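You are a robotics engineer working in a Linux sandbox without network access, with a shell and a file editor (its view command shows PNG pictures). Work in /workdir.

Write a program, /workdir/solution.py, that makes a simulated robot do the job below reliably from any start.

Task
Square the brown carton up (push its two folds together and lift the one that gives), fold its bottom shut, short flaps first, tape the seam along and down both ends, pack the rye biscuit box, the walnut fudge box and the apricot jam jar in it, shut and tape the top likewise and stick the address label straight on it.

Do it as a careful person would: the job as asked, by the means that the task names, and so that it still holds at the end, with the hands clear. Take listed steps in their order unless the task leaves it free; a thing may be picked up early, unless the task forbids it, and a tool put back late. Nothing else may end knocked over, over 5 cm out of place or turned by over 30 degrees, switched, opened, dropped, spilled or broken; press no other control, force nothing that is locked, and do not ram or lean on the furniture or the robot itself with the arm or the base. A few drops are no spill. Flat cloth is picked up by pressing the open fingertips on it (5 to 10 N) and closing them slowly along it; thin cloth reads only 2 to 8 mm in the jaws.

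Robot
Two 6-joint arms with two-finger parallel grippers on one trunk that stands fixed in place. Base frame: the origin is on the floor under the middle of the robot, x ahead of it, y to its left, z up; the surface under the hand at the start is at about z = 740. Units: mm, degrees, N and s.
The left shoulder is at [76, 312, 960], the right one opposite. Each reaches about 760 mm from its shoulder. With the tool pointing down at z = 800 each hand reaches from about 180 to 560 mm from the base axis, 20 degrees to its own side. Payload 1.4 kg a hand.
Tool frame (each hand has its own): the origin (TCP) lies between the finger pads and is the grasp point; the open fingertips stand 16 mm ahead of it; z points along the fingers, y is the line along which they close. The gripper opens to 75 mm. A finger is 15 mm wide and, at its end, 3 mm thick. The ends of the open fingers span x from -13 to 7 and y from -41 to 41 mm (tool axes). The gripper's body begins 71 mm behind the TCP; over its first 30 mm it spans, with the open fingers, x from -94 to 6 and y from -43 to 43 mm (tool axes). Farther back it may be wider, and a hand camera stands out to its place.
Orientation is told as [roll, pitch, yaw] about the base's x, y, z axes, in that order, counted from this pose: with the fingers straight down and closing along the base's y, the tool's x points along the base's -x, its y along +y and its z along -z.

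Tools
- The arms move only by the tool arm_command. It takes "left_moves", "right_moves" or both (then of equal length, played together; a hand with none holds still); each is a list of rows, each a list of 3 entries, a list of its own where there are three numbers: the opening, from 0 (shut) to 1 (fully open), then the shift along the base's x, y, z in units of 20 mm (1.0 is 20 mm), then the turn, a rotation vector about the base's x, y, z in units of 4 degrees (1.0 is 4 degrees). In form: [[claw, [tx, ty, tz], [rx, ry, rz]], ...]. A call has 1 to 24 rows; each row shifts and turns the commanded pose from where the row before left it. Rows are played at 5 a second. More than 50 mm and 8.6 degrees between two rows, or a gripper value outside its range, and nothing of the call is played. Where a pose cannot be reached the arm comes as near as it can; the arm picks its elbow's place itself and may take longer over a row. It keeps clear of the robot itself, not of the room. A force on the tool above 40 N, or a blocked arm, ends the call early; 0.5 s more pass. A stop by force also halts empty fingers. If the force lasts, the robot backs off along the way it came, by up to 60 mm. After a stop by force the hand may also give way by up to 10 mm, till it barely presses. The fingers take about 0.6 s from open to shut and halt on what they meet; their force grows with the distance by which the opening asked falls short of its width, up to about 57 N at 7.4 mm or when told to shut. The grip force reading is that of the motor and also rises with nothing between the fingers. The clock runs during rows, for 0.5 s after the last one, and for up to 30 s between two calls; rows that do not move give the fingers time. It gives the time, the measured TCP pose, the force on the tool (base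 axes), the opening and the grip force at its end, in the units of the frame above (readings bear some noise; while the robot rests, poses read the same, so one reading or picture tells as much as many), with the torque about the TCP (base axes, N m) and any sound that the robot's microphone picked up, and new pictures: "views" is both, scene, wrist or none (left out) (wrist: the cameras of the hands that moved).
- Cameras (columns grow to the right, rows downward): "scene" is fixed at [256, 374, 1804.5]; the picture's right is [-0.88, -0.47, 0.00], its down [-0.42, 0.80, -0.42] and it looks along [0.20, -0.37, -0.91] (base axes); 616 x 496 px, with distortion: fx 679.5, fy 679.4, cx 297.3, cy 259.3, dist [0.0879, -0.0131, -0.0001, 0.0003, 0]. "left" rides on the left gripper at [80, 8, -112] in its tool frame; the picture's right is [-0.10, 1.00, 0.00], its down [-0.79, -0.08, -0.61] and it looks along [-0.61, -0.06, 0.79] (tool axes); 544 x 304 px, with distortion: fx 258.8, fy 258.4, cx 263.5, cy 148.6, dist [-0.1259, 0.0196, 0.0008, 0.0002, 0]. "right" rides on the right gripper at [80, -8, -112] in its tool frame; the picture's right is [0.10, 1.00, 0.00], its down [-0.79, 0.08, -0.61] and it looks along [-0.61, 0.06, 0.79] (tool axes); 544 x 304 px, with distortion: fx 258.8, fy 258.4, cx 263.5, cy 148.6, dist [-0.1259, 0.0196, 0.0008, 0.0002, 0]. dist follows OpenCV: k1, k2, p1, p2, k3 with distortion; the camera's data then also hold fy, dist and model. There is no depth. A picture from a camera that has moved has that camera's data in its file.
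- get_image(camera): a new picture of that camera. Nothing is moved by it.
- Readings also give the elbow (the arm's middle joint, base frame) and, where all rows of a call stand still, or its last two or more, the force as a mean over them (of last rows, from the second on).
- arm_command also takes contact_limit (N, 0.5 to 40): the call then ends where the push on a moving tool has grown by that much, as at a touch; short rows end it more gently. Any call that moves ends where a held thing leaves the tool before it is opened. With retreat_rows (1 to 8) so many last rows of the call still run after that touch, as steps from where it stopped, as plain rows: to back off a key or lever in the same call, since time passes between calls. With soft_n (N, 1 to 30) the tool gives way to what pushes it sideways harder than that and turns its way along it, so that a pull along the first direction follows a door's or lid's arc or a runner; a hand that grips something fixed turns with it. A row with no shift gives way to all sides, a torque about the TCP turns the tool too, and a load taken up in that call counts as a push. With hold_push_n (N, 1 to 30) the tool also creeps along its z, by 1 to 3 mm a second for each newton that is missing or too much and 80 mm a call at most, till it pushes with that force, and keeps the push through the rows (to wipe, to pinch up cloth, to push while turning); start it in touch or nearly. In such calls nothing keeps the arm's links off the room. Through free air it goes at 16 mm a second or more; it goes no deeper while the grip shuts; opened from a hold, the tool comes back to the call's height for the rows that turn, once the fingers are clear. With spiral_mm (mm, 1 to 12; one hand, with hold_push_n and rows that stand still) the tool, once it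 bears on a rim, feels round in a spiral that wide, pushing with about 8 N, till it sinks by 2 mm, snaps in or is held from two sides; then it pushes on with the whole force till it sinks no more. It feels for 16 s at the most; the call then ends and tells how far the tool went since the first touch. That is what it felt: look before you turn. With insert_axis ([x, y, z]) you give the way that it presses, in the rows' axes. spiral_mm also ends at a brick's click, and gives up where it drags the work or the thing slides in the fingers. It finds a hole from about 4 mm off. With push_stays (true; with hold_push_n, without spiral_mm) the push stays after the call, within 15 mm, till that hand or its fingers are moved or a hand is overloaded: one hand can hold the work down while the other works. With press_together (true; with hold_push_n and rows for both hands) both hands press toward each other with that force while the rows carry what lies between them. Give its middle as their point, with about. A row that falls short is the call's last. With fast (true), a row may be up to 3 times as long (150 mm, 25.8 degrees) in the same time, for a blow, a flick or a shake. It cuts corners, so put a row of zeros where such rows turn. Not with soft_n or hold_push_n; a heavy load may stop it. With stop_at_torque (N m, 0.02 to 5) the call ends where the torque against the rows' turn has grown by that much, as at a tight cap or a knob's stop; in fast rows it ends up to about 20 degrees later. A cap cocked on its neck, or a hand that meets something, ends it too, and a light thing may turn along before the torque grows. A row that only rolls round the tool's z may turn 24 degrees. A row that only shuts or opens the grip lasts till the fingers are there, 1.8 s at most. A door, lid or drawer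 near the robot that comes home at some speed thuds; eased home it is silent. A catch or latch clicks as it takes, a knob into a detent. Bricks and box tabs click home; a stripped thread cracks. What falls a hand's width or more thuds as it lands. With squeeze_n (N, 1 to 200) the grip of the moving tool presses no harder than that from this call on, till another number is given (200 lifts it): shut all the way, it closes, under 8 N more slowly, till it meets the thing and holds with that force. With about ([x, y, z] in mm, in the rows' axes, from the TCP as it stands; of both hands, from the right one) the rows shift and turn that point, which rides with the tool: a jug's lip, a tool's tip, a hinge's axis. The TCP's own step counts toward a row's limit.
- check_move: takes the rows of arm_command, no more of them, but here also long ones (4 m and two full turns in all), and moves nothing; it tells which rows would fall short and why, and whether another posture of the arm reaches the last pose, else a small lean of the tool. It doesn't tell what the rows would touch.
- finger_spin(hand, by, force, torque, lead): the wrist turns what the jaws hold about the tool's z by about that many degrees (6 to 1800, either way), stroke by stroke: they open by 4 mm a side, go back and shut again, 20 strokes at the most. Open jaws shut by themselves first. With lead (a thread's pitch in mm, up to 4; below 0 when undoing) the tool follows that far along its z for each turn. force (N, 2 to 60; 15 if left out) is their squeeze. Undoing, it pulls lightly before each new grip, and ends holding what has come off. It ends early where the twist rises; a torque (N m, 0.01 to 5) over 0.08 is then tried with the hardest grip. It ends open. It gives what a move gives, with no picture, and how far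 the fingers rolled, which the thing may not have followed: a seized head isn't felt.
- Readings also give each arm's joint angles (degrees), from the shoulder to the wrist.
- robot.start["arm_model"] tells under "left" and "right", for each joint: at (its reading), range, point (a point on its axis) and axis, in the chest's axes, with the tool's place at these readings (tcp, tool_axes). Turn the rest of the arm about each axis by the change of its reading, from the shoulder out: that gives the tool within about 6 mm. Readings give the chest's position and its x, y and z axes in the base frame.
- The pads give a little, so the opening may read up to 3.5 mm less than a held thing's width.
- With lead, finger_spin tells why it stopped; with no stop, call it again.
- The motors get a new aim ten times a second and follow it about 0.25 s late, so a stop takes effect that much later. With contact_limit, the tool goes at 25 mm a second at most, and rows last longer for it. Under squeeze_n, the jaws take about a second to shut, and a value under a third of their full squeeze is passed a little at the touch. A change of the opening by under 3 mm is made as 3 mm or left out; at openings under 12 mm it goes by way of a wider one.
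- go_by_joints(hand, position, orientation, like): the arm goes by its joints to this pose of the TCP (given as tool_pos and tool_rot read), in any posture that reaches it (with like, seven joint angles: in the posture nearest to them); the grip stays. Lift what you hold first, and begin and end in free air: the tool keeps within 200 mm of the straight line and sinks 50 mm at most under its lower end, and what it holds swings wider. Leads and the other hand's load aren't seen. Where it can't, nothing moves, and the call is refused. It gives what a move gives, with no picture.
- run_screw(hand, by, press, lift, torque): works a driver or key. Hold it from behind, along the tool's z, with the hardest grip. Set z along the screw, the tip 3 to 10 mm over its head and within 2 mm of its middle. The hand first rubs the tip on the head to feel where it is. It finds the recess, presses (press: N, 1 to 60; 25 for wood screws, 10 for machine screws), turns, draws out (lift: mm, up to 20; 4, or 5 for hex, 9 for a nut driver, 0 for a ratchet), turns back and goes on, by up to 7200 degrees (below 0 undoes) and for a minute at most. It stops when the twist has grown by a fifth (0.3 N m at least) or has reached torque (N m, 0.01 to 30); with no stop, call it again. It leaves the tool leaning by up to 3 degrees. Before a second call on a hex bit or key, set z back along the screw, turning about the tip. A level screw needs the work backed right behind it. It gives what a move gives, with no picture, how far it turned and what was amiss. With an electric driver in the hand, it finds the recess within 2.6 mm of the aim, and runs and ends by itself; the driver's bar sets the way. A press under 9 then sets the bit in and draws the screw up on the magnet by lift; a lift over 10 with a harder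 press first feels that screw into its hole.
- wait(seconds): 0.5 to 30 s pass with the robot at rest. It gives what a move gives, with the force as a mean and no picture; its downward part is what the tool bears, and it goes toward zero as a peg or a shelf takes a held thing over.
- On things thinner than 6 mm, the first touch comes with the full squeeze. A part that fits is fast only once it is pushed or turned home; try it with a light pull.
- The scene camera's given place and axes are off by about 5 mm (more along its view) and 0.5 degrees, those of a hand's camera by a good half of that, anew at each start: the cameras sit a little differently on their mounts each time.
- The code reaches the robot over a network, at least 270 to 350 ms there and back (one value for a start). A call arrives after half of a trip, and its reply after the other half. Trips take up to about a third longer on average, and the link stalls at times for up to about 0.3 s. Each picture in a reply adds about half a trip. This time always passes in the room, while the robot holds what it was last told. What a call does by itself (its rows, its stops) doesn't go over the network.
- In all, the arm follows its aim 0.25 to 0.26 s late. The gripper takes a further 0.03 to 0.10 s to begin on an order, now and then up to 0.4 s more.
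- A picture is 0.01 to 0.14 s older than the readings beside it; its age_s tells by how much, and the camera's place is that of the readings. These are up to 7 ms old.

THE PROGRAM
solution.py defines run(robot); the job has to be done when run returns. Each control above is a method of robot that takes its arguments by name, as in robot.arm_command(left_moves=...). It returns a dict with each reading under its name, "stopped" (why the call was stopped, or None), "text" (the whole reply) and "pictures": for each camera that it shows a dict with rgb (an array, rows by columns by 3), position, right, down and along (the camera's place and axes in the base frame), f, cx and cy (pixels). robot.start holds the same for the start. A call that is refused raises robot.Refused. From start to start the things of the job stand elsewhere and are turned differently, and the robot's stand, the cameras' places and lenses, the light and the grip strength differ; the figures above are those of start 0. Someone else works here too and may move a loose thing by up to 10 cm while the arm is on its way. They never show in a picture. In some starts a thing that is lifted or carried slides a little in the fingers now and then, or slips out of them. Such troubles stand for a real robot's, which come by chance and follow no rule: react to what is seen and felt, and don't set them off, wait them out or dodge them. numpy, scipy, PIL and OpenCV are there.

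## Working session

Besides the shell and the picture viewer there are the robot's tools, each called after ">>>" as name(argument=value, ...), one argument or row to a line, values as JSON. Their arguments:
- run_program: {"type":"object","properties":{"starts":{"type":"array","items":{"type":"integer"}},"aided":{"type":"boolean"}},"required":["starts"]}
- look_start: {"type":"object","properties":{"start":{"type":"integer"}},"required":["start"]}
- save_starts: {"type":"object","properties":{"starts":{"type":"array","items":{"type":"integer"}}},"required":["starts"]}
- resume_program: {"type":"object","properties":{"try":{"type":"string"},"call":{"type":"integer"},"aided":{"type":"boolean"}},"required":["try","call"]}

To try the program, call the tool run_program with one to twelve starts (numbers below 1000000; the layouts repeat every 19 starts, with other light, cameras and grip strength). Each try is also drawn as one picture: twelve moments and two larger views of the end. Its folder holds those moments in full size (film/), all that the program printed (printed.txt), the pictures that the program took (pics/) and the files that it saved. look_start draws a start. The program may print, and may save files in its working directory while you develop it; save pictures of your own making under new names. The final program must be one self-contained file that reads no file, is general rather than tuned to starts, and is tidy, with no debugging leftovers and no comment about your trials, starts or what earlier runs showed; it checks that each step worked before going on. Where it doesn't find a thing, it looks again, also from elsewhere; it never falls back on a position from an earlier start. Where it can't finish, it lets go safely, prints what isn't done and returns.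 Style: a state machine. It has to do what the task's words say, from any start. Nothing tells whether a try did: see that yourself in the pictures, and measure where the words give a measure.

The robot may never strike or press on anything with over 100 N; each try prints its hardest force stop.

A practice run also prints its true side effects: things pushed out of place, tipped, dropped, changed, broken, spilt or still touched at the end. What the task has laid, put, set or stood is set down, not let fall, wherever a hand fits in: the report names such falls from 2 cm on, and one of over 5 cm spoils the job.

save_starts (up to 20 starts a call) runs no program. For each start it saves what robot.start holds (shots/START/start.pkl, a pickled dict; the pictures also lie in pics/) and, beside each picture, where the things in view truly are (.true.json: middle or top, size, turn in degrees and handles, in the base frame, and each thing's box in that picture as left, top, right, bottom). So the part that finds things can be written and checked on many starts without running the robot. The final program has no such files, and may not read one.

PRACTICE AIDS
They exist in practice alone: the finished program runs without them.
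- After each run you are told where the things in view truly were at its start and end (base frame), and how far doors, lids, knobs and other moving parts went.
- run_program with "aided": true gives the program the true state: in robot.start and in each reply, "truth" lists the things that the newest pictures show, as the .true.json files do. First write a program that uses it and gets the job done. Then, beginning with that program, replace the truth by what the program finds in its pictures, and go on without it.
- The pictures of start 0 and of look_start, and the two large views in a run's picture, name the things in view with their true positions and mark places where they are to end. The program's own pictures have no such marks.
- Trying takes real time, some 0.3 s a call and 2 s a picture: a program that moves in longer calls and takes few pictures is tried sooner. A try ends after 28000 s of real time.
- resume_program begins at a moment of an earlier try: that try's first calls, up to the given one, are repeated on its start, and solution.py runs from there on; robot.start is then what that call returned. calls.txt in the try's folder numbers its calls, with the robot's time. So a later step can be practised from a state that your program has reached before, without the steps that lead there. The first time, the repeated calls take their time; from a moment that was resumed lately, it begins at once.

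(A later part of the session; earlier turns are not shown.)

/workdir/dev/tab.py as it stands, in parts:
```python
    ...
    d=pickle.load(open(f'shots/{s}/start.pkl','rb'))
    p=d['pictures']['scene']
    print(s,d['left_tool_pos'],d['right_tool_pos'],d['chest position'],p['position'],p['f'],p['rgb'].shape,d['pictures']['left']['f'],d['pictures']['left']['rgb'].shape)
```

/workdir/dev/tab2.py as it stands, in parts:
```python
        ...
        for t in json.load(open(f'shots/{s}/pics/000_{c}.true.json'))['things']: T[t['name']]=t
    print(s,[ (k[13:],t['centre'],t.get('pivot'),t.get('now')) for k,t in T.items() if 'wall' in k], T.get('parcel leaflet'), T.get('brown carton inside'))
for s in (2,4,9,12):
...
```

```bash
cd /workdir; python3 -c "
import importlib
for m in 'matplotlib numpy scipy cv2 PIL sklearn skimage torch numba'.split():
    try: print(m,importlib.import_module(m).__version__)
    except Exception as e: print(m,'-')
"; which gcc g++ ffmpeg
cat > dev/kin.py <<'E'
import numpy as np
from scipy.spatial.transform import Rotation as Rot
R0=np.diag([-1.,1,-1])
SIDE={'left':1,'right':-1}
LIM=np.array([[-148,173],[-88,118],[2,175],[-88,88],[2,178],[-118,118]],float)
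def rot(axis,deg):
    a=np.array(axis,float); return Rot.from_rotvec(a/np.linalg.norm(a)*np.radians(deg)).as_matrix()
X,Y,Z=np.eye(3)
def rpy(r,p,y): return Rot.from_euler('xyz',[r,p,y],degrees=True).as_matrix()@R0
def to_rpy(R): return Rot.from_matrix(R@R0.T).as_euler('xyz',degrees=True)
def frame(z,y=None,x=None):
    z=np.array(z,float); z/=np.linalg.norm(z)
    if y is not None:
        y=np.array(y,float); y=y-z*(y@z); y/=np.linalg.norm(y); x=np.cross(y,z)
    else:
        x=np.array(x,float); x=x-z*(x@z); x/=np.linalg.norm(x); y=np.cross(z,x)
    return np.c_[x,y,z]
FORE=np.hypot(245,60); FA=np.degrees(np.arctan2(60,245))
def ik(hand,p,R,pts=False):
    """six joint readings, or None"""
    s=SIDE[hand]; w=np.array(p,float)-166.3*R[:,2]-44*R[:,0]-[60,300*s,960]
    a=np.degrees(np.arctan2(w[1],w[0])); Rl=rot(Z,-a)@R; z=Rl[:,2]
    yaw=np.degrees(np.arcsin(np.clip(z[1],-1,1))); pit=np.degrees(np.arctan2(-z[2],z[0]))
    Q=(rot(Y,pit)@rot(Z,yaw)).T@Rl
    roll=np.degrees(np.arctan2(Q[2,1],Q[1,1]))
    r=np.hypot(w[0],w[1])-20-74*np.cos(np.radians(pit)); h=w[2]+74*np.sin(np.radians(pit))
    d=np.hypot(r,h)
    if d>264+FORE or d<20: return None
    A=np.degrees(np.arccos((264**2+d*d-FORE**2)/(2*264*d))); B=np.degrees(np.arccos((264**2+FORE**2-d*d)/(2*264*FORE)))
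    q2=90-np.degrees(np.arctan2(h,r))-A
    fp=q2+90-B+FA
    q3=90+fp-q2; q4=pit-fp
    q=np.array([-s*a,q2,q3,q4,90+s*yaw,-s*roll])
    if pts:
        u=rot(Z,a)@X; b=np.array([60,300*s,960.])
        e=b+u*(20+264*np.sin(np.radians(q2)))+Z*264*np.cos(np.radians(q2))
        return q,dict(sh=b+20*u,el=e,j4=b+u*(20+r)+Z*h,w=b+w)
    return q
def margin(hand,p,R):
    q=ik(hand,p,R)
    if q is None: return -99
    return float(np.min(np.minimum(q-LIM[:,0],LIM[:,1]-q)))
if __name__=='__main__':
    np.set_printoptions(precision=1,suppress=True)
    print(ik('right',[378.1,-429.1,893.8],rpy(.6,20.2,.3)),[-17.3, 46.6, 0.0, 65.5, 87.3, 95.5, -16.6])
    print(ik('left',[325.0, 526.2, 957.2],rpy(.7,-.1,.3),True),[-36.0, 24.4, 0.0, 80.1, 75.1, 90.6, -35.7])
E
python3 dev/kin.py
```

```text
matplotlib -
numpy 2.3.5
scipy 1.16.1
cv2 4.12.0
PIL 12.3.0
sklearn -
skimage -
torch -
numba -
[-17.4  46.6  65.5  87.3  95.4 -16.6] [-17.3, 46.6, 0.0, 65.5, 87.3, 95.5, -16.6]
(array([-36. ,  24.3,  80.1,  75.1,  90.5, -35.7]), {'sh': array([ 76.2, 311.8, 960. ]), 'el': array([ 164.2,  375.7, 1200.5]), 'j4': array([ 368.2,  524. , 1197.6]), 'w': array([ 368.7,  524.4, 1123.6])}) [-36.0, 24.4, 0.0, 80.1, 75.1, 90.6, -35.7]which: no gcc in (/usr/local/sbin:/usr/local/bin:/usr/sbin:/usr/bin:/sbin:/bin)
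which: no g++ in (/usr/local/sbin:/usr/local/bin:/usr/sbin:/usr/bin:/sbin:/bin)
which: no ffmpeg in (/usr/local/sbin:/usr/local/bin:/usr/sbin:/usr/bin:/sbin:/bin)
```

```bash
cd /workdir; cat > dev/lib.py <<'E'
import numpy as np, pickle, json
from kin import *
np.set_printoptions(precision=1,suppress=True,linewidth=200)
HANDS=('left','right')
def rv(R): return np.degrees(Rot.from_matrix(R).as_rotvec())
def rm(v): return Rot.from_rotvec(np.radians(v)).as_matrix()
def V(*a): return np.array(a,float)
class Bot:
    def __init__(s,robot):
        s.r=robot; s.last=robot.start; s.n=0; s.T={}; s.grip={}; s.cmd={}; s.pics={}
        s.take(robot.start)
        for h in HANDS: s.sync(h); s.grip[h]=1. if s.last[h+'_finger_gap']>70 else 0.
    def take(s,r):
        if 'left_tool_pos' in r: s.last=r
        for t in r.get('truth') or []: s.T[t['name'].replace('brown carton ','')]=t
        s.fresh={t['name'].replace('brown carton ','') for t in r.get('truth') or []}
        s.pics.update(r.get('pictures') or {})
        return r
    def pos(s,h): return V(*s.last[h+'_tool_pos'])
    def ori(s,h): return rpy(*s.last[h+'_tool_rot'])
    def F(s,h): return V(*s.last[h+'_ft_force'])
    def gap(s,h): return s.last[h+'_finger_gap']
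    def sync(s,h): s.cmd[h]=(s.pos(h),s.ori(h))
    def show(s,tag='',hands=HANDS):
        o=f'[{s.n}] {tag} t={s.last["time_s"]}'
        for h in hands: o+=f' | {h[0]} p={s.pos(h)} e={s.pos(h)-s.cmd[h][0]} er={rv(s.ori(h)@s.cmd[h][1].T)} F={s.F(h)} g={s.gap(h)}'
        print(o)
    def rows(s,tr,**kw):
        """tr: hand -> list of (p,R,grip)"""
        n=max(len(v) for v in tr.values()); r=None
        for i in range(0,n,24):
            a={}
            for h,v in tr.items():
                v=v+[v[-1]]*(n-len(v)); rows=[]; p,R=s.cmd[h]
                for q,Q,g in v[i:i+24]:
                    rows.append([float(g),((q-p)/20).tolist(),(rv(Q@R.T)/4).tolist()]); p,R=q,Q
                    m=margin(h,q,Q)
                    if m<0: print('  LIMIT',h,q,to_rpy(Q),ik(h,q,Q))
                a[h+'_moves']=rows; s.cmd[h]=(p,R); s.grip[h]=g
            r=s.take(s.r.arm_command(**a,**kw)); s.n+=1
            odd=[l for l in r['text'].split('\n') if not l.startswith(('time_s','left_','right_','chest')) and 'joints allow' not in l]
            if odd or r['stopped']: print(f'  [{s.n}] note',r['stopped'],odd)
            if r['stopped']:
                for h in tr: s.sync(h)
                break
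            for h in tr:
                if any(l.startswith(h+' hand out of reach') for l in odd): s.sync(h)
        return r
    def go(s,left=None,right=None,v=30,w=7,hold=0,**kw):
        return s.path(left=[left] if left is not None else None,right=[right] if right is not None else None,v=v,w=w,hold=hold,**kw)
    def path(s,left=None,right=None,v=30,w=7,hold=0,**kw):
        """waypoints (p,R[,grip]); None keeps"""
        W={h:x for h,x in (('left',left),('right',right)) if x is not None}
        cur={h:(*s.cmd[h],s.grip[h]) for h in W}; tr={h:[] for h in W}
        for k in range(max(len(x) for x in W.values())):
            nx={}
            for h in W:
                t=tuple(W[h][min(k,len(W[h])-1)])+(None,None)
                nx[h]=tuple(cur[h][j] if t[j] is None else (np.array(t[j],float) if j<2 else t[j]) for j in range(3))
            n=max(1,*[int(np.ceil(max(np.linalg.norm(nx[h][0]-cur[h][0])/v,np.linalg.norm(rv(nx[h][1]@cur[h][1].T))/w)-1e-6)) for h in W])
            for h in W:
                d=rv(nx[h][1]@cur[h][1].T)
                for i in range(1,n+1): tr[h].append((cur[h][0]+(nx[h][0]-cur[h][0])*i/n,rm(d*i/n)@cur[h][1],nx[h][2]))
            cur=nx
        for h in W: tr[h]+=[tr[h][-1]]*hold
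        return s.rows(tr,**kw)
    def mv(s,h,p=None,R=None,g=None,**kw): return s.go(**{h:(p,R,g)},**kw)
    def by(s,h,d,**kw): return s.mv(h,s.cmd[h][0]+d,**kw)
    def jaw(s,h,g,**kw): return s.mv(h,g=g,hold=2,**kw)
    def img(s,c='scene'):
        r=s.take(s.r.get_image(camera=c)); s.n+=1; return r['pictures'][c]
    def wait(s,t): r=s.take(s.r.wait(seconds=t)); s.n+=1; return r
    def joints(s,h,p,R,**kw):
        r=s.take(s.r.go_by_joints(hand=h,position=[float(x) for x in p],orientation=to_rpy(R).tolist(),**kw)); s.n+=1; s.cmd[h]=(np.array(p,float),R); return r
    def angles(s,tag=''):
        o=[]
        for k in sorted(s.fresh):
            t=s.T[k]
            if 'now' in t: o.append(f"{''.join(w[0] for w in k.split())}={t['now']:.0f}")
        c=s.T.get('brown carton')
        print('   ',tag,' '.join(o), (c['centre'],c['yaw'],c['tilt']) if 'brown carton' in s.fresh else '')
E
cat > dev/sheet.py <<'E'
import sys,glob,os
from PIL import Image,ImageDraw
def sheet(files,out,cols=3,scale=1.0,crop=None):
    ims=[Image.open(f).convert('RGB') for f in files]
    if crop: ims=[i.crop(crop) for i in ims]
    ims=[i.resize((int(i.width*scale),int(i.height*scale)),Image.LANCZOS) for i in ims]
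    w=max(i.width for i in ims)
    rows=[ims[i:i+cols] for i in range(0,len(ims),cols)]
    W=Image.new('RGB',(w*min(cols,len(ims)),sum(max(i.height for i in r) for r in rows))); y=0;k=0
    for r in rows:
        for j,i in enumerate(r):
            W.paste(i,(j*w,y)); ImageDraw.Draw(W).text((j*w+3,y+3),os.path.basename(files[k]),fill=(255,255,0)); k+=1
        y+=max(i.height for i in r)
    W.save(out)
if __name__=='__main__':
    # sheet.py run pattern cols scale [crop]
    run=sys.argv[1]
    run=sorted(glob.glob('/workdir/runs/*'))[-1] if run=='last' else glob.glob(f'/workdir/runs/{run}*')[0]
    fs=[]
    for p in sys.argv[2].split(','): fs+=sorted(glob.glob(f'{run}/pics/{p}.png') if '/' not in p else glob.glob(f'{run}/{p}.png'))
    sheet(fs,'/workdir/v/a.png',int(sys.argv[3]),float(sys.argv[4]),tuple(map(int,sys.argv[5].split(','))) if len(sys.argv)>5 else None)
    print(run,len(fs))
E
cat > solution.py <<'E'
import sys; sys.path.insert(0,'/workdir/dev')
from lib import *
def aim(R,target,dist,up=14):
    d=R@rot(Y,up)@V(-.61,.06,.79)
    return target-d*dist-R@V(80,-8,-112)
def run(robot):
    b=Bot(robot); h='right'
    b.mv('left',V(300,420,1000))
    b.mv(h,V(330,-470,960))
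    tg=V(505,-490,769)
    for r,d in (((0,0,0),200),((0,-25,0),190),((0,-50,0),200),((0,0,80),200),((-0,-35,80),200),((0,0,-80),220),((0,-30,-90),220)):
        R=rpy(*r); p=aim(R,tg,d); print(r,p,margin(h,p,R))
        p[2]=max(p[2],835)
        b.mv(h,p+V(0,0,40),R); b.mv(h,p,R,views='wrist'); b.show('',[h]); b.by(h,V(0,0,50))
E
```

```text
(no output)
```

>>> run_program(
  starts=[7],
)

```text
start 7: the program ran to its end; ended at 43 s after 23 calls; force stops 0; side effects: none; picture: runs/003_start7/film.png
truly, at the start (base frame, mm): brown carton middle [359.0, 25.0, 742.0], turned -90.0 degrees; rye biscuit box middle [400.0, 240.0, 760.0], turned -90.0 degrees; brown carton inside top [312.0, 25.0, 818.0], turned -90.0 degrees; walnut fudge box middle [305.0, 212.0, 758.0], turned -80.0 degrees; apricot jam jar middle [495.0, 230.0, 765.0], turned -90.0 degrees; address label middle [485.0, -320.0, 815.0], turned -90.0 degrees; brown carton back wall middle [359.0, -125.0, 751.0], turned to 178.0 degrees (shut 90.0, open 0.0); brown carton back bottom flap middle [268.0, -125.0, 751.0], turned to 0.0 degrees (shut 90.0, open 0.0); brown carton back top flap middle [451.0, -125.0, 751.0], turned to 0.0 degrees (shut 90.0, open 0.0); brown carton front bottom flap middle [268.0, 25.0, 742.0], turned to 0.0 degrees (shut 90.0, open 0.0); brown carton left wall middle [359.0, 50.0, 748.0], turned to 2.0 degrees (shut 90.0, open 0.0); brown carton left bottom flap middle [272.0, 50.0, 748.0], turned to 0.0 degrees (shut 90.0, open 0.0); brown carton left top flap middle [447.0, 50.0, 748.0], turned to 0.0 degrees (shut 90.0, open 0.0); brown carton front top flap middle [451.0, 25.0, 742.0], turned to 0.0 degrees (shut 90.0, open 0.0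); label feeder middle [515.0, -320.0, 777.0], turned -90.0 degrees; red tape gun middle [386.0, -455.0, 769.0], turned 0.0 degrees
truly, at the end (base frame, mm): brown carton middle [359.0, 25.0, 742.0], turned -90.0 degrees; rye biscuit box middle [400.0, 240.0, 760.0], turned -90.0 degrees; brown carton inside top [312.0, 25.0, 818.0], turned -90.0 degrees; walnut fudge box middle [305.0, 212.0, 758.0], turned -80.0 degrees; apricot jam jar middle [495.0, 230.0, 765.0], turned -90.0 degrees; address label middle [485.0, -320.0, 815.0], turned -90.0 degrees; red tape gun middle [386.0, -455.0, 769.0], turned 0.0 degrees; label feeder middle [515.0, -320.0, 777.0], turned -90.0 degrees; brown carton back top flap middle [451.0, -125.0, 751.0], turned to 0.0 degrees (shut 90.0, open 0.0); brown carton back wall middle [359.0, -125.0, 751.0], turned to 178.0 degrees (shut 90.0, open 0.0); brown carton back bottom flap middle [268.0, -125.0, 751.0], turned to 0.0 degrees (shut 90.0, open 0.0); parcel leaflet middle [705.0, -70.0, 873.0], turned -90.0 degrees; brown carton left bottom flap middle [272.0, 50.0, 748.0], turned to 0.0 degrees (shut 90.0, open 0.0); brown carton left wall middle [359.0, 50.0, 748.0], turned to 2.0 degrees (shut 90.0, open 0.0)
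truly, parts that move: brown carton back wall turns from 90 (shut) to 0 (open) degrees: 178 at the start, 178 to 178 on the way, 178 at the end; brown carton back bottom flap turns from 90 (shut) to 0 (open) degrees: 0 at the start, 0 to 0 on the way, 0 at the end; brown carton back top flap turns from 90 (shut) to 0 (open) degrees: 0 at the start, 0 to 0 on the way, 0 at the end; brown carton front bottom flap turns from 90 (shut) to 0 (open) degrees: 0 at the start, 0 to 0 on the way, 0 at the end; brown carton left wall turns from 90 (shut) to 0 (open) degrees: 2 at the start, 2 to 2 on the way, 2 at the end; brown carton left bottom flap turns from 90 (shut) to 0 (open) degrees: 0 at the start, 0 to 0 on the way, 0 at the end; brown carton left top flap turns from 90 (shut) to 0 (open) degrees: 0 at the start, 0 to 0 on the way, 0 at the end; brown carton front top flap turns from 90 (shut) to 0 (open) degrees: 0 at the start, 0 to 0 on the way, 0 at the end
grees)']
(0, -25, 0) [ 482.4 -493.4  826.5] 59.32376797154963
[7]  t=13.5 | r p=[ 479.1 -491.1  838.2] e=[-3.3  2.3  3.2] er=[ 0.2  1.3 -0.2] F=[0.  0.3 0.2] g=75.0
(0, -50, 0) [ 450.6 -494.   814.4] 47.44196470179213
[10]  t=17.9 | r p=[ 448.2 -492.   835.3] e=[-2.4  2.   0.3] er=[ 0.2  1.4 -0.1] F=[0.2 0.3 1.3] g=75.0
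(0, 0, 80) [ 508.9 -490.8  839.8] 20.094265580634783
[13]  t=24.2 | r p=[ 504.5 -490.3  840.8] e=[-4.4  0.5  1. ] er=[-1.   0.3 -0.5] F=[ 3.4 -2.   0.5] g=75.0
(0, -35, 80) [ 501.9 -530.8  826.9] -99
  LIMIT right [ 504.7 -514.8  880.9] [  0. -21.  80.] [ -27.8   67.6   21.2   97.9   70.1 -109. ]
  LIMIT right [ 503.3 -522.8  878. ] [  0. -28.  80.] None
  LIMIT right [ 501.9 -530.8  875. ] [ -0. -35.  80.] None
  [15] note None ['right hand out of reach, approached as far as the arm can: row 3 (row 3: joint 4 at its end (1 is at the shoulder); short by 4.0 mm and 3.0 degrees)']
  LIMIT right [ 501.4 -516.5  867.1] [ -0.  -22.5  79.5] [ -28.7   64.4   30.9   92.    68.6 -109.5]
  LIMIT right [ 501.6 -523.7  851. ] [ -0.  -28.8  79.7] None
  LIMIT right [ 501.9 -530.8  835. ] [  0. -35.  80.] None
  [16] note None ['right hand out of reach, approached as far as the arm can: row 1 (row 1: joint 4 at its end (1 is at the shoulder); short by 9.0 mm and 3.0 degrees)']
[16]  t=28.1 | r p=[ 500.6 -512.   875. ] e=[0. 0. 0.] er=[0. 0. 0.] F=[-3.8  3.3 -0.7] g=75.0
  LIMIT right [ 500.6 -512.   900. ] [ -0.4 -19.2  79.8] [ -27.2   62.6   26.4   96.3   71.5 -107.8]
  LIMIT right [ 500.6 -512.   925. ] [ -0.4 -19.2  79.8] None
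  [17] note None ['right hand out of reach, approached as far as the arm can: row 1 (row 1: joint 4 at its end (1 is at the shoulder); short by 18.0 mm and 0.0 degrees)']
(0, 0, -80) [ 498.5 -482.9  858.1] 10.559160243174986
  LIMIT right [ 498.4 -484.1  897.3] [  1.2  -0.3 -73.2] [-26.8  62.6  28.2  88.1  89.4  46.3]
  LIMIT right [ 498.5 -482.9  898.1] [ -0.   0. -80.] [-26.9  62.6  28.   89.3  90.   53.1]
[19]  t=36.3 | r p=[ 498.5 -481.4  857.7] e=[ 0.   1.5 -0.4] er=[0.2 0.3 0.5] F=[-3.7  2.6 -0.5] g=75.0
  LIMIT right [ 498.5 -482.9  908.1] [  0.   0. -80.] [-26.9  66.3  18.5  95.3  90.   53.1]
  [20] note None ['right hand out of reach, approached as far as the arm can: row 2 (row 2: joint 4 at its end (1 is at the shoulder); short by 15.0 mm and 0.0 degrees)']
(0, -30, -90) [ 499.8 -438.4  842.1] 35.261078411823874
[22]  t=41.0 | r p=[ 498.  -437.1  842.7] e=[-1.8  1.3  0.6] er=[ 0.3  0.2 -0.2] F=[-1.5 -0.7  1.3] g=75.0
```

```bash
cd /workdir; ls runs/003*/pics; python3 dev/sheet.py last '0[0-9][1-9]_right,0[1-9]0_right' 2 1.6
```

```text
000_left.json
000_left.png
000_right.json
000_right.png
000_scene.json
000_scene.png
005_right.json
005_right.png
009_right.json
009_right.png
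012_right.json
012_right.png
017_right.json
017_right.png
020_right.json
020_right.png
025_right.json
025_right.png
028_right.json
028_right.png
/workdir/runs/003_start7 7
```

View /workdir/v/a.png

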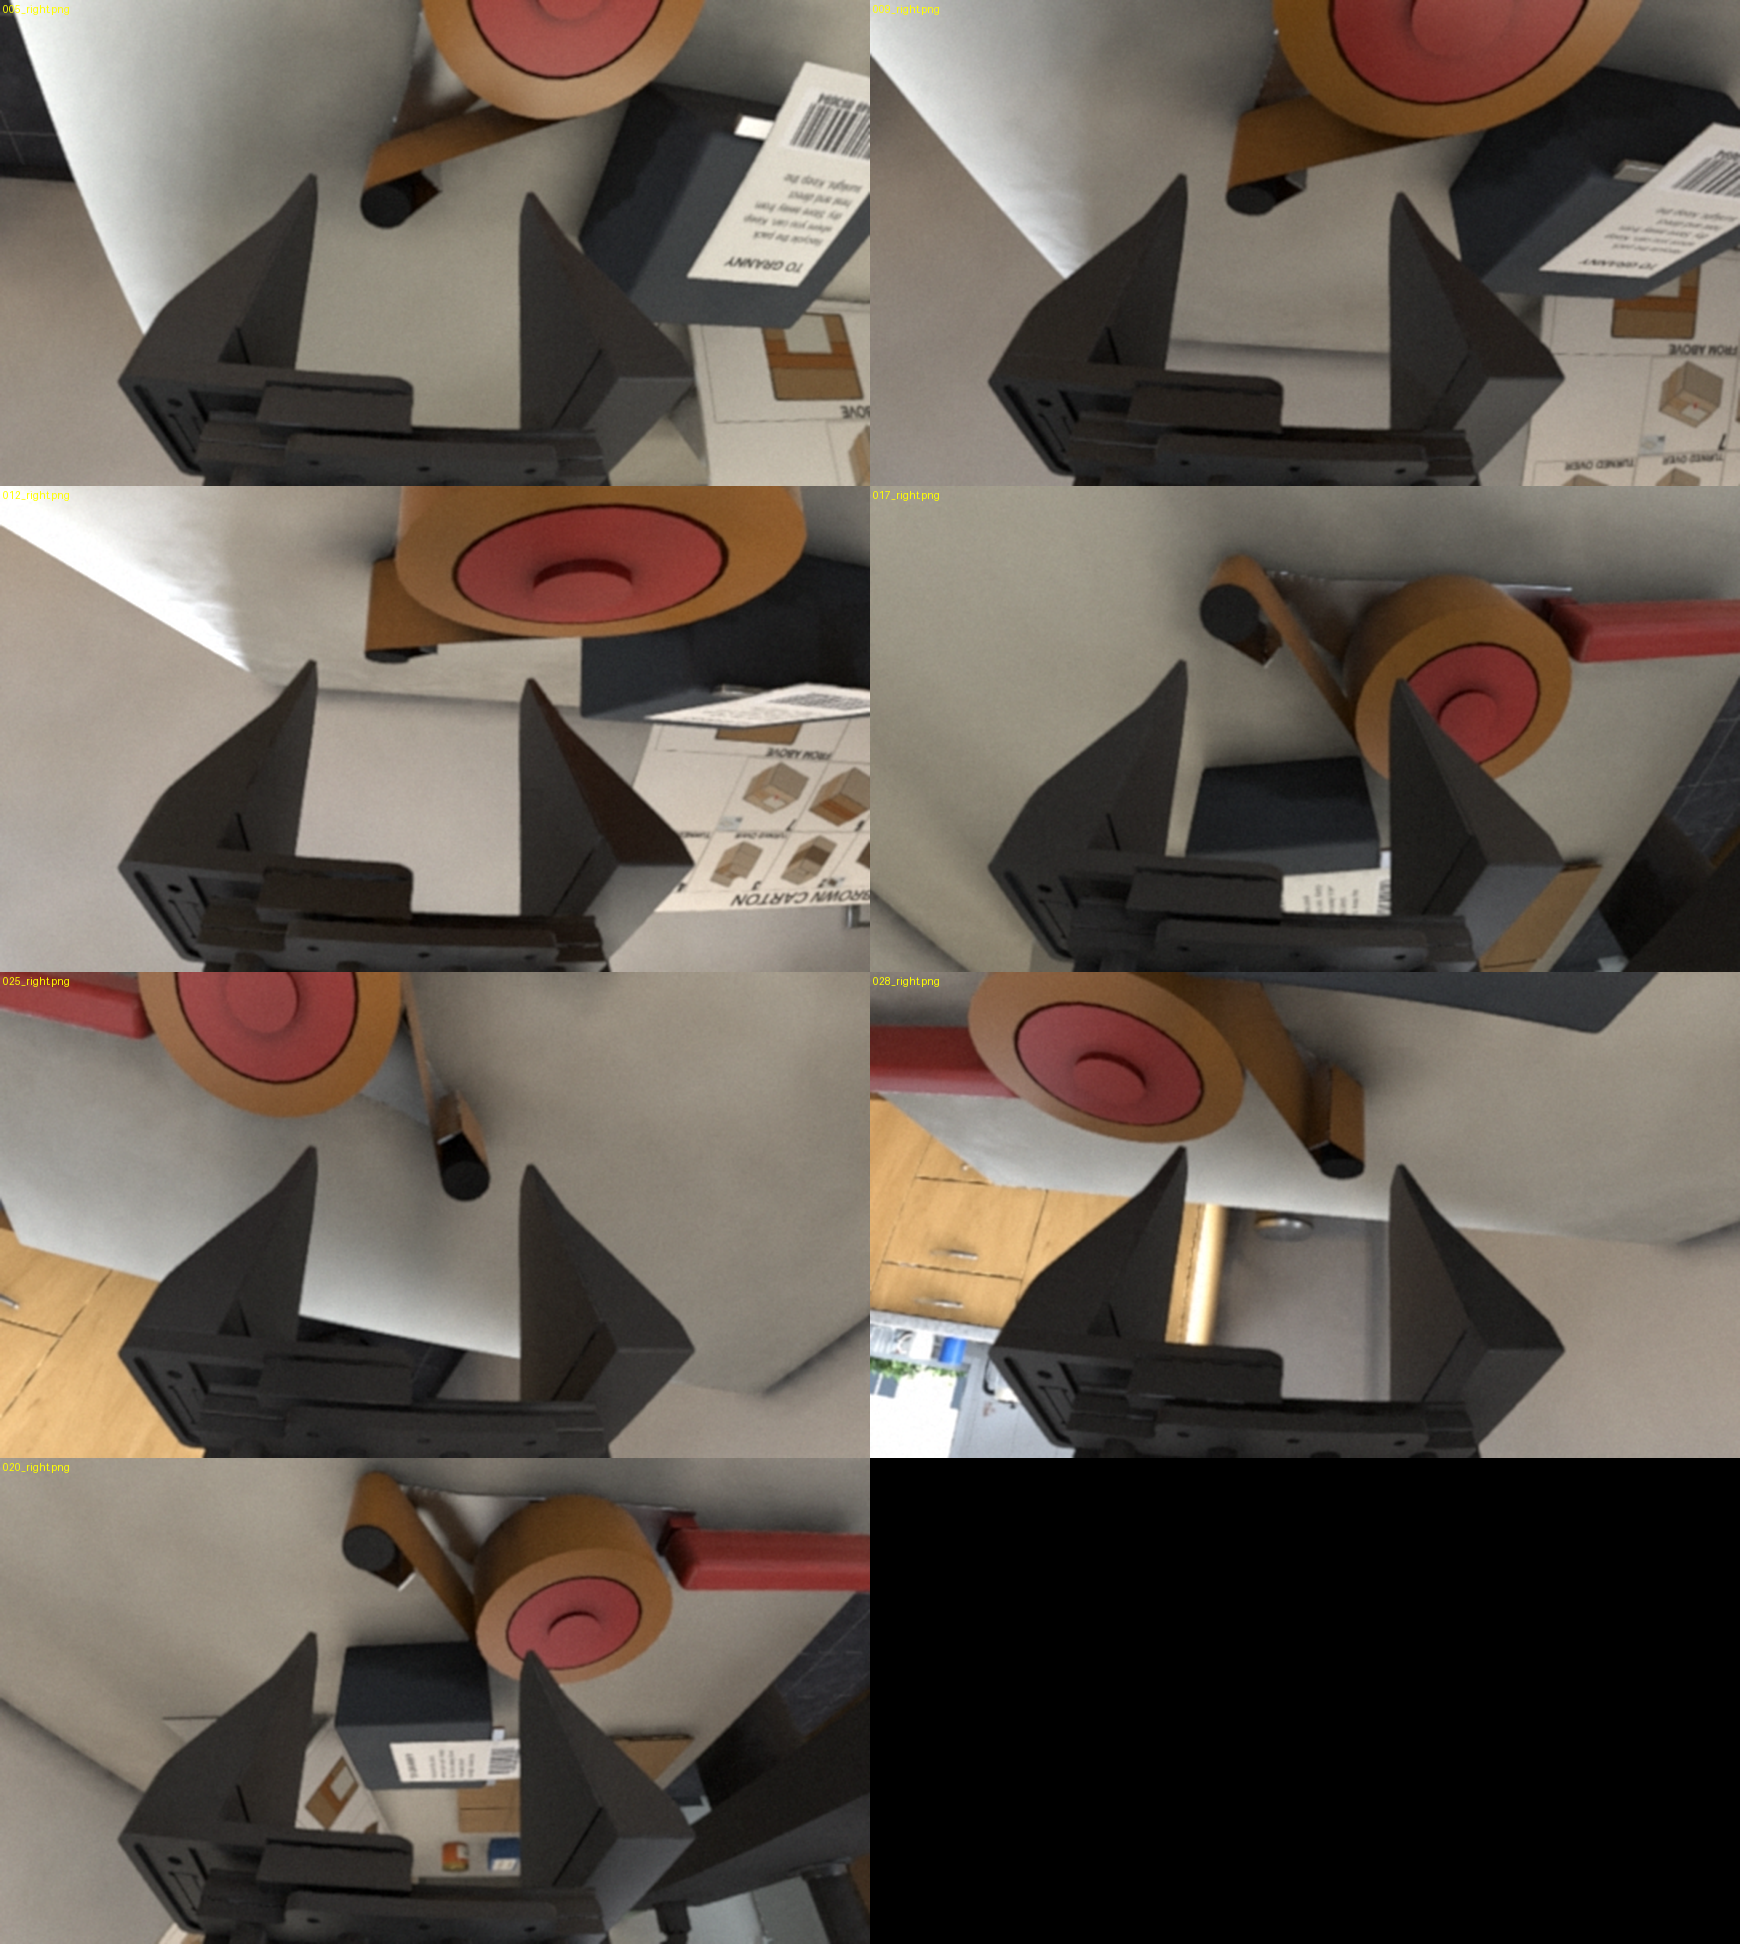

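```bash
cd /workdir; cat > dev/cam.py <<'E'
import numpy as np, cv2, json
from PIL import Image
class Cam:
    def __init__(s,d,rgb=None):
        s.p=np.array(d['position'],float); s.R=np.c_[d['right'],d['down'],d['along']].astype(float)
        s.K=np.array([[d['f'],0,d['cx']],[0,d.get('fy',d['f']),d['cy']],[0,0,1.]]); s.D=np.array(d.get('dist',[0]*5),float)
        s.rgb=d['rgb'] if rgb is None else rgb
    @staticmethod
    def load(f): return Cam(json.load(open(f.replace('.png','.json'))),np.array(Image.open(f).convert('RGB')))
    def proj(s,P):
        P=np.asarray(P,float); c=(P-s.p)@s.R; zz=np.maximum(c[...,2],1e-3); x=c[...,0]/zz; y=c[...,1]/zz; r=np.minimum(x*x+y*y,3); k1,k2,p1,p2,k3=s.D
        k=1+r*(k1+r*(k2+r*k3))
        return np.stack([(x*k+2*p1*x*y+p2*(r+2*x*x))*s.K[0,0]+s.K[0,2],(y*k+2*p2*x*y+p1*(r+2*y*y))*s.K[1,1]+s.K[1,2]],-1)
    def ray(s,uv):
        uv=np.asarray(uv,float); n=cv2.undistortPointsIter(uv.reshape(-1,1,2),s.K,s.D,None,None,(3,30,1e-7)).reshape(-1,2)
        d=np.c_[n,np.ones(len(n))]@s.R.T; return (d/np.linalg.norm(d,axis=1,keepdims=True)).reshape(uv.shape[:-1]+(3,))
    def at(s,uv,z):
        d=s.ray(uv); return s.p+d*((z-s.p[2])/d[...,2])[...,None]
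    def plan(s,z,x0,x1,y0,y1,k=1.):
        xs=np.arange(x1,x0,-1/k); ys=np.arange(y1,y0,-1/k)
        P=np.stack([*np.meshgrid(xs,ys,indexing='ij'),np.full((len(xs),len(ys)),z)],-1); uv=s.proj(P).astype(np.float32)
        return cv2.remap(s.rgb,uv[...,0],uv[...,1],cv2.INTER_CUBIC)
def grid(im,x0,x1,y0,y1,k,step=20):
    im=im.copy(); o=im.copy()
    for x in range(int(np.ceil(x0/step)*step),int(x1),step):
        r=int((x1-x)*k); cv2.line(o,(0,r),(im.shape[1],r),(0,255,255),1); cv2.putText(im,str(x),(2,r-2),0,.35,(255,255,0)); cv2.putText(o,str(x),(2,r-2),0,.35,(255,255,0))
    for y in range(int(np.ceil(y0/step)*step),int(y1),step):
        c=int((y1-y)*k); cv2.line(o,(c,0),(c,im.shape[0]),(0,255,255),1); cv2.putText(im,str(y),(c+2,10),0,.35,(255,255,0)); cv2.putText(o,str(y),(c+2,10),0,.35,(255,255,0))
    return cv2.addWeighted(im,.75,o,.25,0)
E
cat > dev/t.py <<'E'
import sys; sys.path.insert(0,'/workdir/dev')
from cam import *
B=(220,560,-540,-380,3)
ims=[grid(Cam.load(f'runs/003_start7/pics/{n}_right.png').plan(z,*B),*B) for n,z in (('017',795),('025',795),('020',795))]
Image.fromarray(np.hstack(ims)).save('v/a.png')
E
python3 dev/t.py
```

```text
(no output)
```

View /workdir/v/a.png

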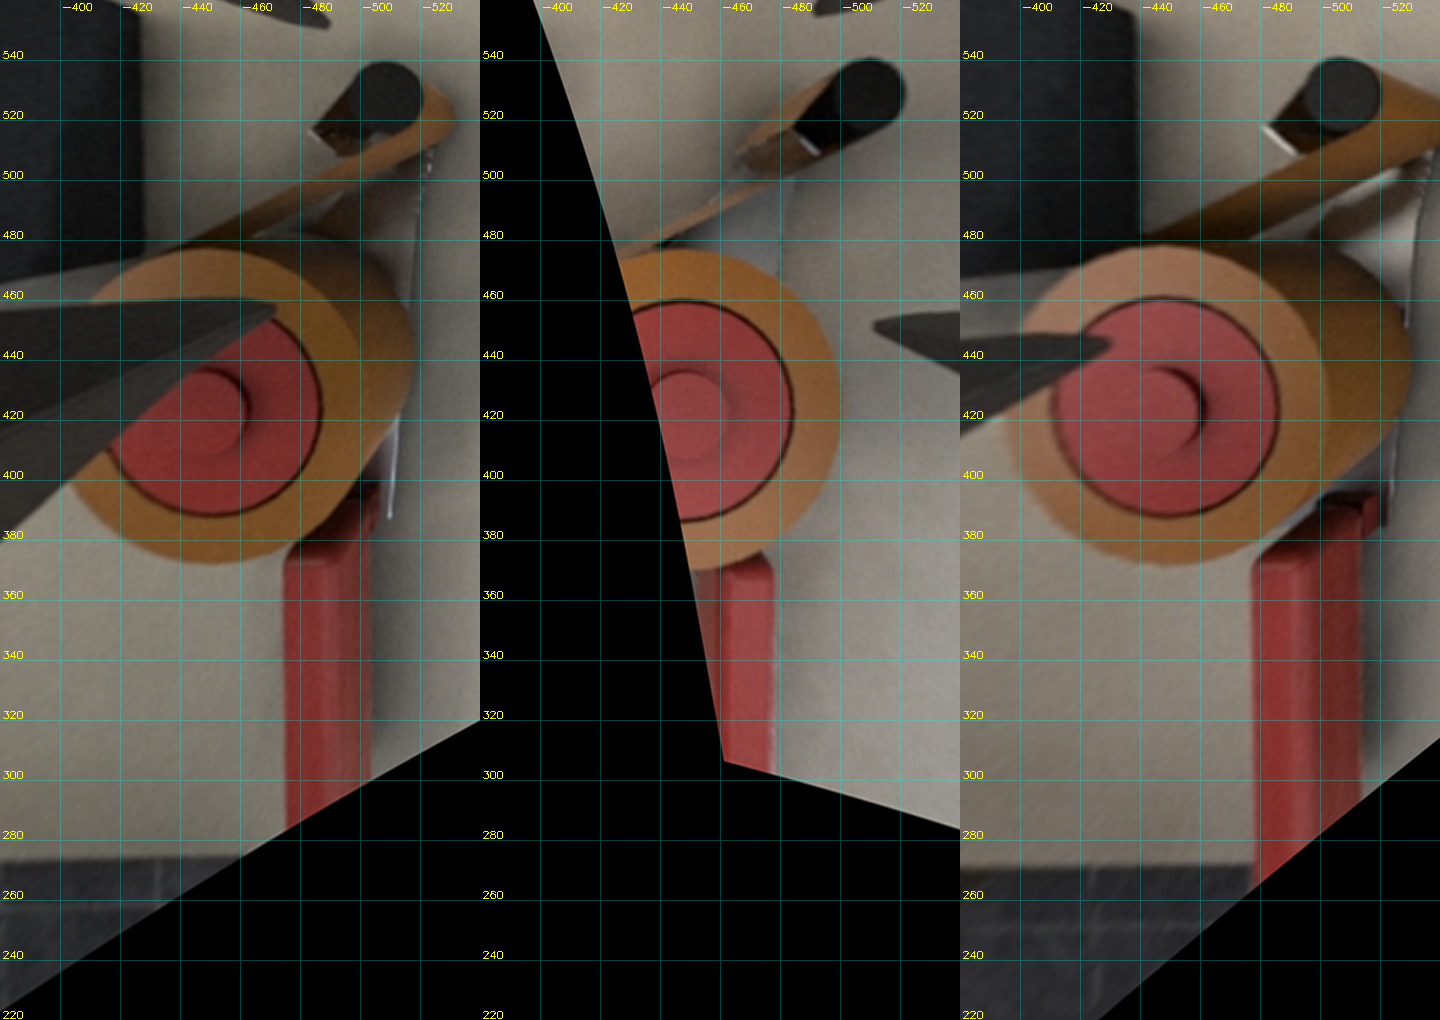

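```bash
cd /workdir; cat > solution.py <<'E'
import sys; sys.path.insert(0,'/workdir/dev')
from lib import *
def run(robot):
    b=Bot(robot)
    D=rpy(0,0,0)
    b.go(left=(V(359,140,830),D,0),right=(V(359,-240,830),D,0))
    b.go(left=(V(359,138,765),D),right=(V(359,-238,765),D),v=15); b.show()
    for h in HANDS:
        b.by(h,V(0,0,-20),v=4,contact_limit=4); b.show('table',[h])
        b.by(h,V(0,0,2))
    b.show()
    b.by('left',V(0,-9,0),v=4); b.show()
    for i in range(4):
        b.by('right',V(0,4,0),v=4); b.img(); b.show(); b.angles()
    z0=b.cmd['right'][0][2]
    for th in (6,12,20,30,45,60,75,90):
        t=np.radians(th)
        b.mv('right',V(359,-75-150*np.cos(t)-2,max(z0+150*np.sin(t)-5-th*.15,z0)),v=8); b.img(); b.show(th); b.angles()
    b.by('right',V(0,-60,0),v=10); b.img(); b.angles('released')
    b.wait(10); b.img(); b.angles('10 s')
E
```

```text
(no output)
```

>>> run_program(
  starts=[7],
  aided=true,
)

```text
start 7: the program ran to its end; ended at 49 s after 35 calls; force stops 0; side effects: none; picture: runs/004_start7/film.png
truly, at the start (base frame, mm): brown carton middle [359.0, 25.0, 742.0], turned -90.0 degrees; rye biscuit box middle [400.0, 240.0, 760.0], turned -90.0 degrees; brown carton inside top [312.0, 25.0, 818.0], turned -90.0 degrees; walnut fudge box middle [305.0, 212.0, 758.0], turned -80.0 degrees; apricot jam jar middle [495.0, 230.0, 765.0], turned -90.0 degrees; address label middle [485.0, -320.0, 815.0], turned -90.0 degrees; brown carton back wall middle [359.0, -125.0, 751.0], turned to 178.0 degrees (shut 90.0, open 0.0); brown carton back bottom flap middle [268.0, -125.0, 751.0], turned to 0.0 degrees (shut 90.0, open 0.0); brown carton back top flap middle [451.0, -125.0, 751.0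], turned to 0.0 degrees (shut 90.0, open 0.0); brown carton front bottom flap middle [268.0, 25.0, 742.0], turned to 0.0 degrees (shut 90.0, open 0.0); brown carton left wall middle [359.0, 50.0, 748.0], turned to 2.0 degrees (shut 90.0, open 0.0); brown carton left bottom flap middle [272.0, 50.0, 748.0], turned to 0.0 degrees (shut 90.0, open 0.0); brown carton left top flap middle [447.0, 50.0, 748.0], turned to 0.0 degrees (shut 90.0, open 0.0); brown carton front top flap middle [451.0, 25.0, 742.0], turned to 0.0 degrees (shut 90.0, open 0.0); label feeder middle [515.0, -320.0, 777.0], turned -90.0 degrees; red tape gun middle [386.0, -455.0, 769.0], turned 0.0 degrees
truly, at the end (base frame, mm): brown carton middle [360.0, 28.0, 742.0], turned -90.0 degrees; rye biscuit box middle [400.0, 240.0, 760.0], turned -90.0 degrees; brown carton inside top [313.0, 28.0, 818.0], turned -90.0 degrees; walnut fudge box middle [319.0, 305.0, 758.0], turned -81.0 degrees; apricot jam jar middle [495.0, 230.0, 765.0], turned -90.0 degrees; address label middle [485.0, -320.0, 815.0], turned -90.0 degrees; brown carton left wall middle [360.0, 53.0, 748.0], turned to 2.0 degrees (shut 90.0, open 0.0); brown carton left top flap middle [447.0, 52.0, 748.0], turned to 0.0 degrees (shut 90.0, open 0.0); brown carton left bottom flap middle [272.0, 53.0, 748.0], turned to 0.0 degrees (shut 90.0, open 0.0); brown carton back wall middle [359.0, -122.0, 751.0], turned to 178.0 degrees (shut 90.0, open 0.0); brown carton front top flap middle [451.0, 27.0, 742.0], turned to 0.0 degrees (shut 90.0, open 0.0); brown carton front bottom flap middle [268.0, 28.0, 742.0], turned to 0.0 degrees (shut 90.0, open 0.0); brown carton back bottom flap middle [268.0, -122.0, 751.0], turned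 to 0.0 degrees (shut 90.0, open 0.0); brown carton back top flap middle [450.0, -123.0, 751.0], turned to 0.0 degrees (shut 90.0, open 0.0); label feeder middle [515.0, -320.0, 777.0], turned -90.0 degrees; red tape gun middle [386.0, -455.0, 769.0], turned 0.0 degrees
truly, parts that move: brown carton back wall turns from 90 (shut) to 0 (open) degrees: 178 at the start, 178 to 178 on the way, 178 at the end; brown carton back bottom flap turns from 90 (shut) to 0 (open) degrees: 0 at the start, 0 to 0 on the way, 0 at the end; brown carton back top flap turns from 90 (shut) to 0 (open) degrees: 0 at the start, 0 to 0 on the way, 0 at the end; brown carton front bottom flap turns from 90 (shut) to 0 (open) degrees: 0 at the start, 0 to 0 on the way, 0 at the end; brown carton left wall turns from 90 (shut) to 0 (open) degrees: 2 at the start, 2 to 2 on the way, 2 at the end; brown carton left bottom flap turns from 90 (shut) to 0 (open) degrees: 0 at the start, 0 to 0 on the way, 0 at the end; brown carton left top flap turns from 90 (shut) to 0 (open) degrees: 0 at the start, 0 to 0 on the way, 0 at the end; brown carton front top flap turns from 90 (shut) to 0 (open) degrees: 0 at the start, 0 to 0 on the way, 0 at the end
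 fbf=0 ftf=0 lbf=0 ltf=0 lw=2 ([360.0, 28.0, 742.0], -90.0, 0)
[17] 6 t=19.0 | l p=[360.  129.  756.9] e=[ 2.2  0.5 -0.8] er=[-0.2 -0.3 -0.3] F=[-1.   1.   0.5] g=0.0 | r p=[ 358.2 -225.8  764.6] e=[-0.8  0.4 -2.4] er=[0.  0.1 0.1] F=[ 0.4  0.7 -1.4] g=0.0
     bbf=0 btf=0 bw=178 fbf=0 ftf=0 lbf=0 ltf=0 lw=2 ([360.0, 28.0, 742.0], -90.0, 0)
[19] 12 t=20.8 | l p=[360.  129.  756.8] e=[ 2.2  0.5 -0.9] er=[-0.2 -0.3 -0.3] F=[-1.   0.3  1.9] g=0.0 | r p=[ 358.1 -223.4  780.2] e=[-0.9  0.3 -1.4] er=[0.  0.1 0.3] F=[ 0.6 -0.3 -1.7] g=0.0
     bbf=0 btf=0 bw=178 fbf=0 ftf=0 lbf=0 ltf=0 lw=2 ([360.0, 28.0, 742.0], -90.0, 0)
[21] 20 t=22.8 | l p=[360.  129.  756.8] e=[ 2.2  0.5 -0.9] er=[-0.2 -0.3 -0.3] F=[-0.7 -0.3  0.2] g=0.0 | r p=[ 358.  -218.5  799.1] e=[-1.  -0.5 -1.4] er=[0.  0.1 0.4] F=[-0.1  0.3 -3.1] g=0.0
     bbf=0 btf=0 bw=178 fbf=0 ftf=0 lbf=0 ltf=0 lw=2 ([360.0, 28.0, 742.0], -90.0, 0)
[23] 30 t=25.0 | l p=[360.  129.  756.8] e=[ 2.2  0.5 -0.9] er=[-0.2 -0.3 -0.3] F=[-0.6  0.2  0.3] g=0.0 | r p=[ 358.5 -207.5  820.1] e=[-0.5 -0.6 -2.6] er=[0.  0.1 0.4] F=[ 1.4  0.1 -1.1] g=0.0
     bbf=0 btf=0 bw=178 fbf=0 ftf=0 lbf=0 ltf=0 lw=2 ([360.0, 28.0, 742.0], -90.0, 0)
[25] 45 t=27.4 | l p=[360.  129.  756.7] e=[ 2.2  0.5 -1. ] er=[-0.2 -0.3 -0.3] F=[-0.6 -0.1  1.2] g=0.0 | r p=[ 358.  -183.2  849.2] e=[-1.  -0.1 -2.3] er=[0.1 0.1 0.3] F=[-1.  -0.1 -0.8] g=0.0
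     bbf=0 btf=0 bw=178 fbf=0 ftf=0 lbf=0 ltf=0 lw=2 ([360.0, 28.0, 742.0], -90.0, 0)
[27] 60 t=29.8 | l p=[360.  129.  756.7] e=[ 2.2  0.5 -1. ] er=[-0.2 -0.3 -0.3] F=[-1.  -0.1 -0.3] g=0.0 | r p=[ 358.9 -151.1  872.4] e=[-0.1  0.9 -0.7] er=[ 0.3 -0.2  0.4] F=[-2.4 -1.2 -1.3] g=0.0
     bbf=0 btf=0 bw=178 fbf=0 ftf=0 lbf=0 ltf=0 lw=2 ([360.0, 28.0, 742.0], -90.0, 0)
[29] 75 t=32.2 | l p=[360.  129.  756.7] e=[ 2.2  0.5 -1. ] er=[-0.1 -0.3 -0.3] F=[-0.6  0.1  0.8] g=0.0 | r p=[ 359.  -114.7  885.7] e=[ 0.   1.1 -0.1] er=[ 0.3 -0.1  0.4] F=[-2.8 -1.6 -0.1] g=0.0
     bbf=0 btf=0 bw=178 fbf=0 ftf=0 lbf=0 ltf=0 lw=2 ([360.0, 28.0, 742.0], -90.0, 0)
[31] 90 t=34.7 | l p=[360.  129.  756.7] e=[ 2.2  0.5 -1. ] er=[-0.1 -0.3 -0.3] F=[-0.1 -0.2  1. ] g=0.0 | r p=[357.8 -76.6 887.9] e=[-1.2  0.4 -0.8] er=[ 0.4 -0.1  0.4] F=[-2.7 -2.7 -0.9] g=0.0
     bbf=0 btf=0 bw=178 fbf=0 ftf=0 lbf=0 ltf=0 lw=2 ([360.0, 28.0, 742.0], -90.0, 0)
    released bbf=0 btf=0 bw=178 fbf=0 ftf=0 lbf=0 ltf=0 lw=2 ([360.0, 28.0, 742.0], -90.0, 0)
    10 s bbf=0 btf=0 bw=178 fbf=0 ftf=0 lbf=0 ltf=0 lw=2 ([360.0, 28.0, 742.0], -90.0, 0)
```

```bash
cd /workdir; grep -v '^     bbf' runs/004*/printed.txt | head -14; python3 dev/sheet.py last '01[4-9]_scene' 2 1.3
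```

```text
[2]  t=4.0 | l p=[358.5 136.9 766. ] e=[-0.5 -1.1  1. ] er=[-0.1  0.1 -0.2] F=[-1.   1.3  1.2] g=0.0 | r p=[ 359.3 -238.6  766.7] e=[ 0.3 -0.6  1.7] er=[-0.  -0.2 -0.2] F=[ 0.4 -0.6  1.8] g=0.0
  [3] note stopped in row 5 (left hand): the force on the tool changed by as much as was asked; the commanded pose now lies on the row's line, as far along as the tool got ["stopped in row 5 (left hand): the force on the tool changed by as much as was asked; the commanded pose now lies on the row's line, as far along as the tool got"]
[3] table t=5.8 | l p=[357.8 137.5 755.7] e=[0. 0. 0.] er=[0. 0. 0.] F=[-1.3  0.   0.9] g=0.0
  [5] note stopped in row 5 (right hand): the force on the tool changed by as much as was asked; the commanded pose now lies on the row's line, as far along as the tool got ["stopped in row 5 (right hand): the force on the tool changed by as much as was asked; the commanded pose now lies on the row's line, as far along as the tool got"]
[5] table t=8.8 | r p=[ 359.3 -239.   755.2] e=[0. 0. 0.] er=[0. 0. 0.] F=[-0.7  0.2  0.8] g=0.0
[6]  t=9.8 | l p=[359.  137.7 756. ] e=[ 1.2  0.2 -1.7] er=[-0.1 -0.1  0.1] F=[-0.6  0.  -0.3] g=0.0 | r p=[ 359.3 -239.1  755.6] e=[ 0.  -0.1 -1.6] er=[0. 0. 0.] F=[ 0.2 -0.5 -0.7] g=0.0
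[7]  t=11.3 | l p=[359.7 129.2 756.9] e=[ 1.9  0.7 -0.8] er=[-0.1 -0.3 -0.3] F=[-2.1  1.5  1.4] g=0.0 | r p=[ 359.4 -239.1  755.6] e=[ 0.1 -0.1 -1.6] er=[0. 0. 0.] F=[ 1.4 -0.2 -1.9] g=0.0
[9]  t=12.4 | l p=[359.8 129.1 756.9] e=[ 2.   0.6 -0.8] er=[-0.2 -0.3 -0.3] F=[-1.9  1.9  0.9] g=0.0 | r p=[ 359.1 -235.7  755.8] e=[-0.2 -0.7 -1.4] er=[-0.  -0.   0.3] F=[-1.3 -0.6 -0.6] g=0.0
[11]  t=14.0 | l p=[359.9 129.1 756.9] e=[ 2.1  0.6 -0.8] er=[-0.2 -0.3 -0.3] F=[-2.4  1.4  1. ] g=0.0 | r p=[ 359.3 -231.8  756.4] e=[ 0.  -0.8 -0.8] er=[-0.  -0.1  0.3] F=[-0.9 -0.5 -0.5] g=0.0
[13]  t=15.6 | l p=[359.9 129.  756.9] e=[ 2.1  0.5 -0.8] er=[-0.2 -0.3 -0.3] F=[-2.4  1.   1.1] g=0.0 | r p=[ 359.6 -227.1  756.8] e=[ 0.3 -0.1 -0.4] er=[ 0.1 -0.2  0.4] F=[-1.9 -0.5  0.7] g=0.0
[15]  t=17.2 | l p=[360.  129.  756.9] e=[ 2.2  0.5 -0.8] er=[-0.2 -0.3 -0.3] F=[-2.6  0.6  1.1] g=0.0 | r p=[ 358.6 -223.8  756.4] e=[-0.7 -0.8 -0.8] er=[-0.  -0.1  0.4] F=[-0.8 -1.1  1.7] g=0.0
[17] 6 t=19.0 | l p=[360.  129.  756.9] e=[ 2.2  0.5 -0.8] er=[-0.2 -0.3 -0.3] F=[-1.   1.   0.5] g=0.0 | r p=[ 358.2 -225.8  764.6] e=[-0.8  0.4 -2.4] er=[0.  0.1 0.1] F=[ 0.4  0.7 -1.4] g=0.0
[19] 12 t=20.8 | l p=[360.  129.  756.8] e=[ 2.2  0.5 -0.9] er=[-0.2 -0.3 -0.3] F=[-1.   0.3  1.9] g=0.0 | r p=[ 358.1 -223.4  780.2] e=[-0.9  0.3 -1.4] er=[0.  0.1 0.3] F=[ 0.6 -0.3 -1.7] g=0.0
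[21] 20 t=22.8 | l p=[360.  129.  756.8] e=[ 2.2  0.5 -0.9] er=[-0.2 -0.3 -0.3] F=[-0.7 -0.3  0.2] g=0.0 | r p=[ 358.  -218.5  799.1] e=[-1.  -0.5 -1.4] er=[0.  0.1 0.4] F=[-0.1  0.3 -3.1] g=0.0
/workdir/runs/004_start7 3
```

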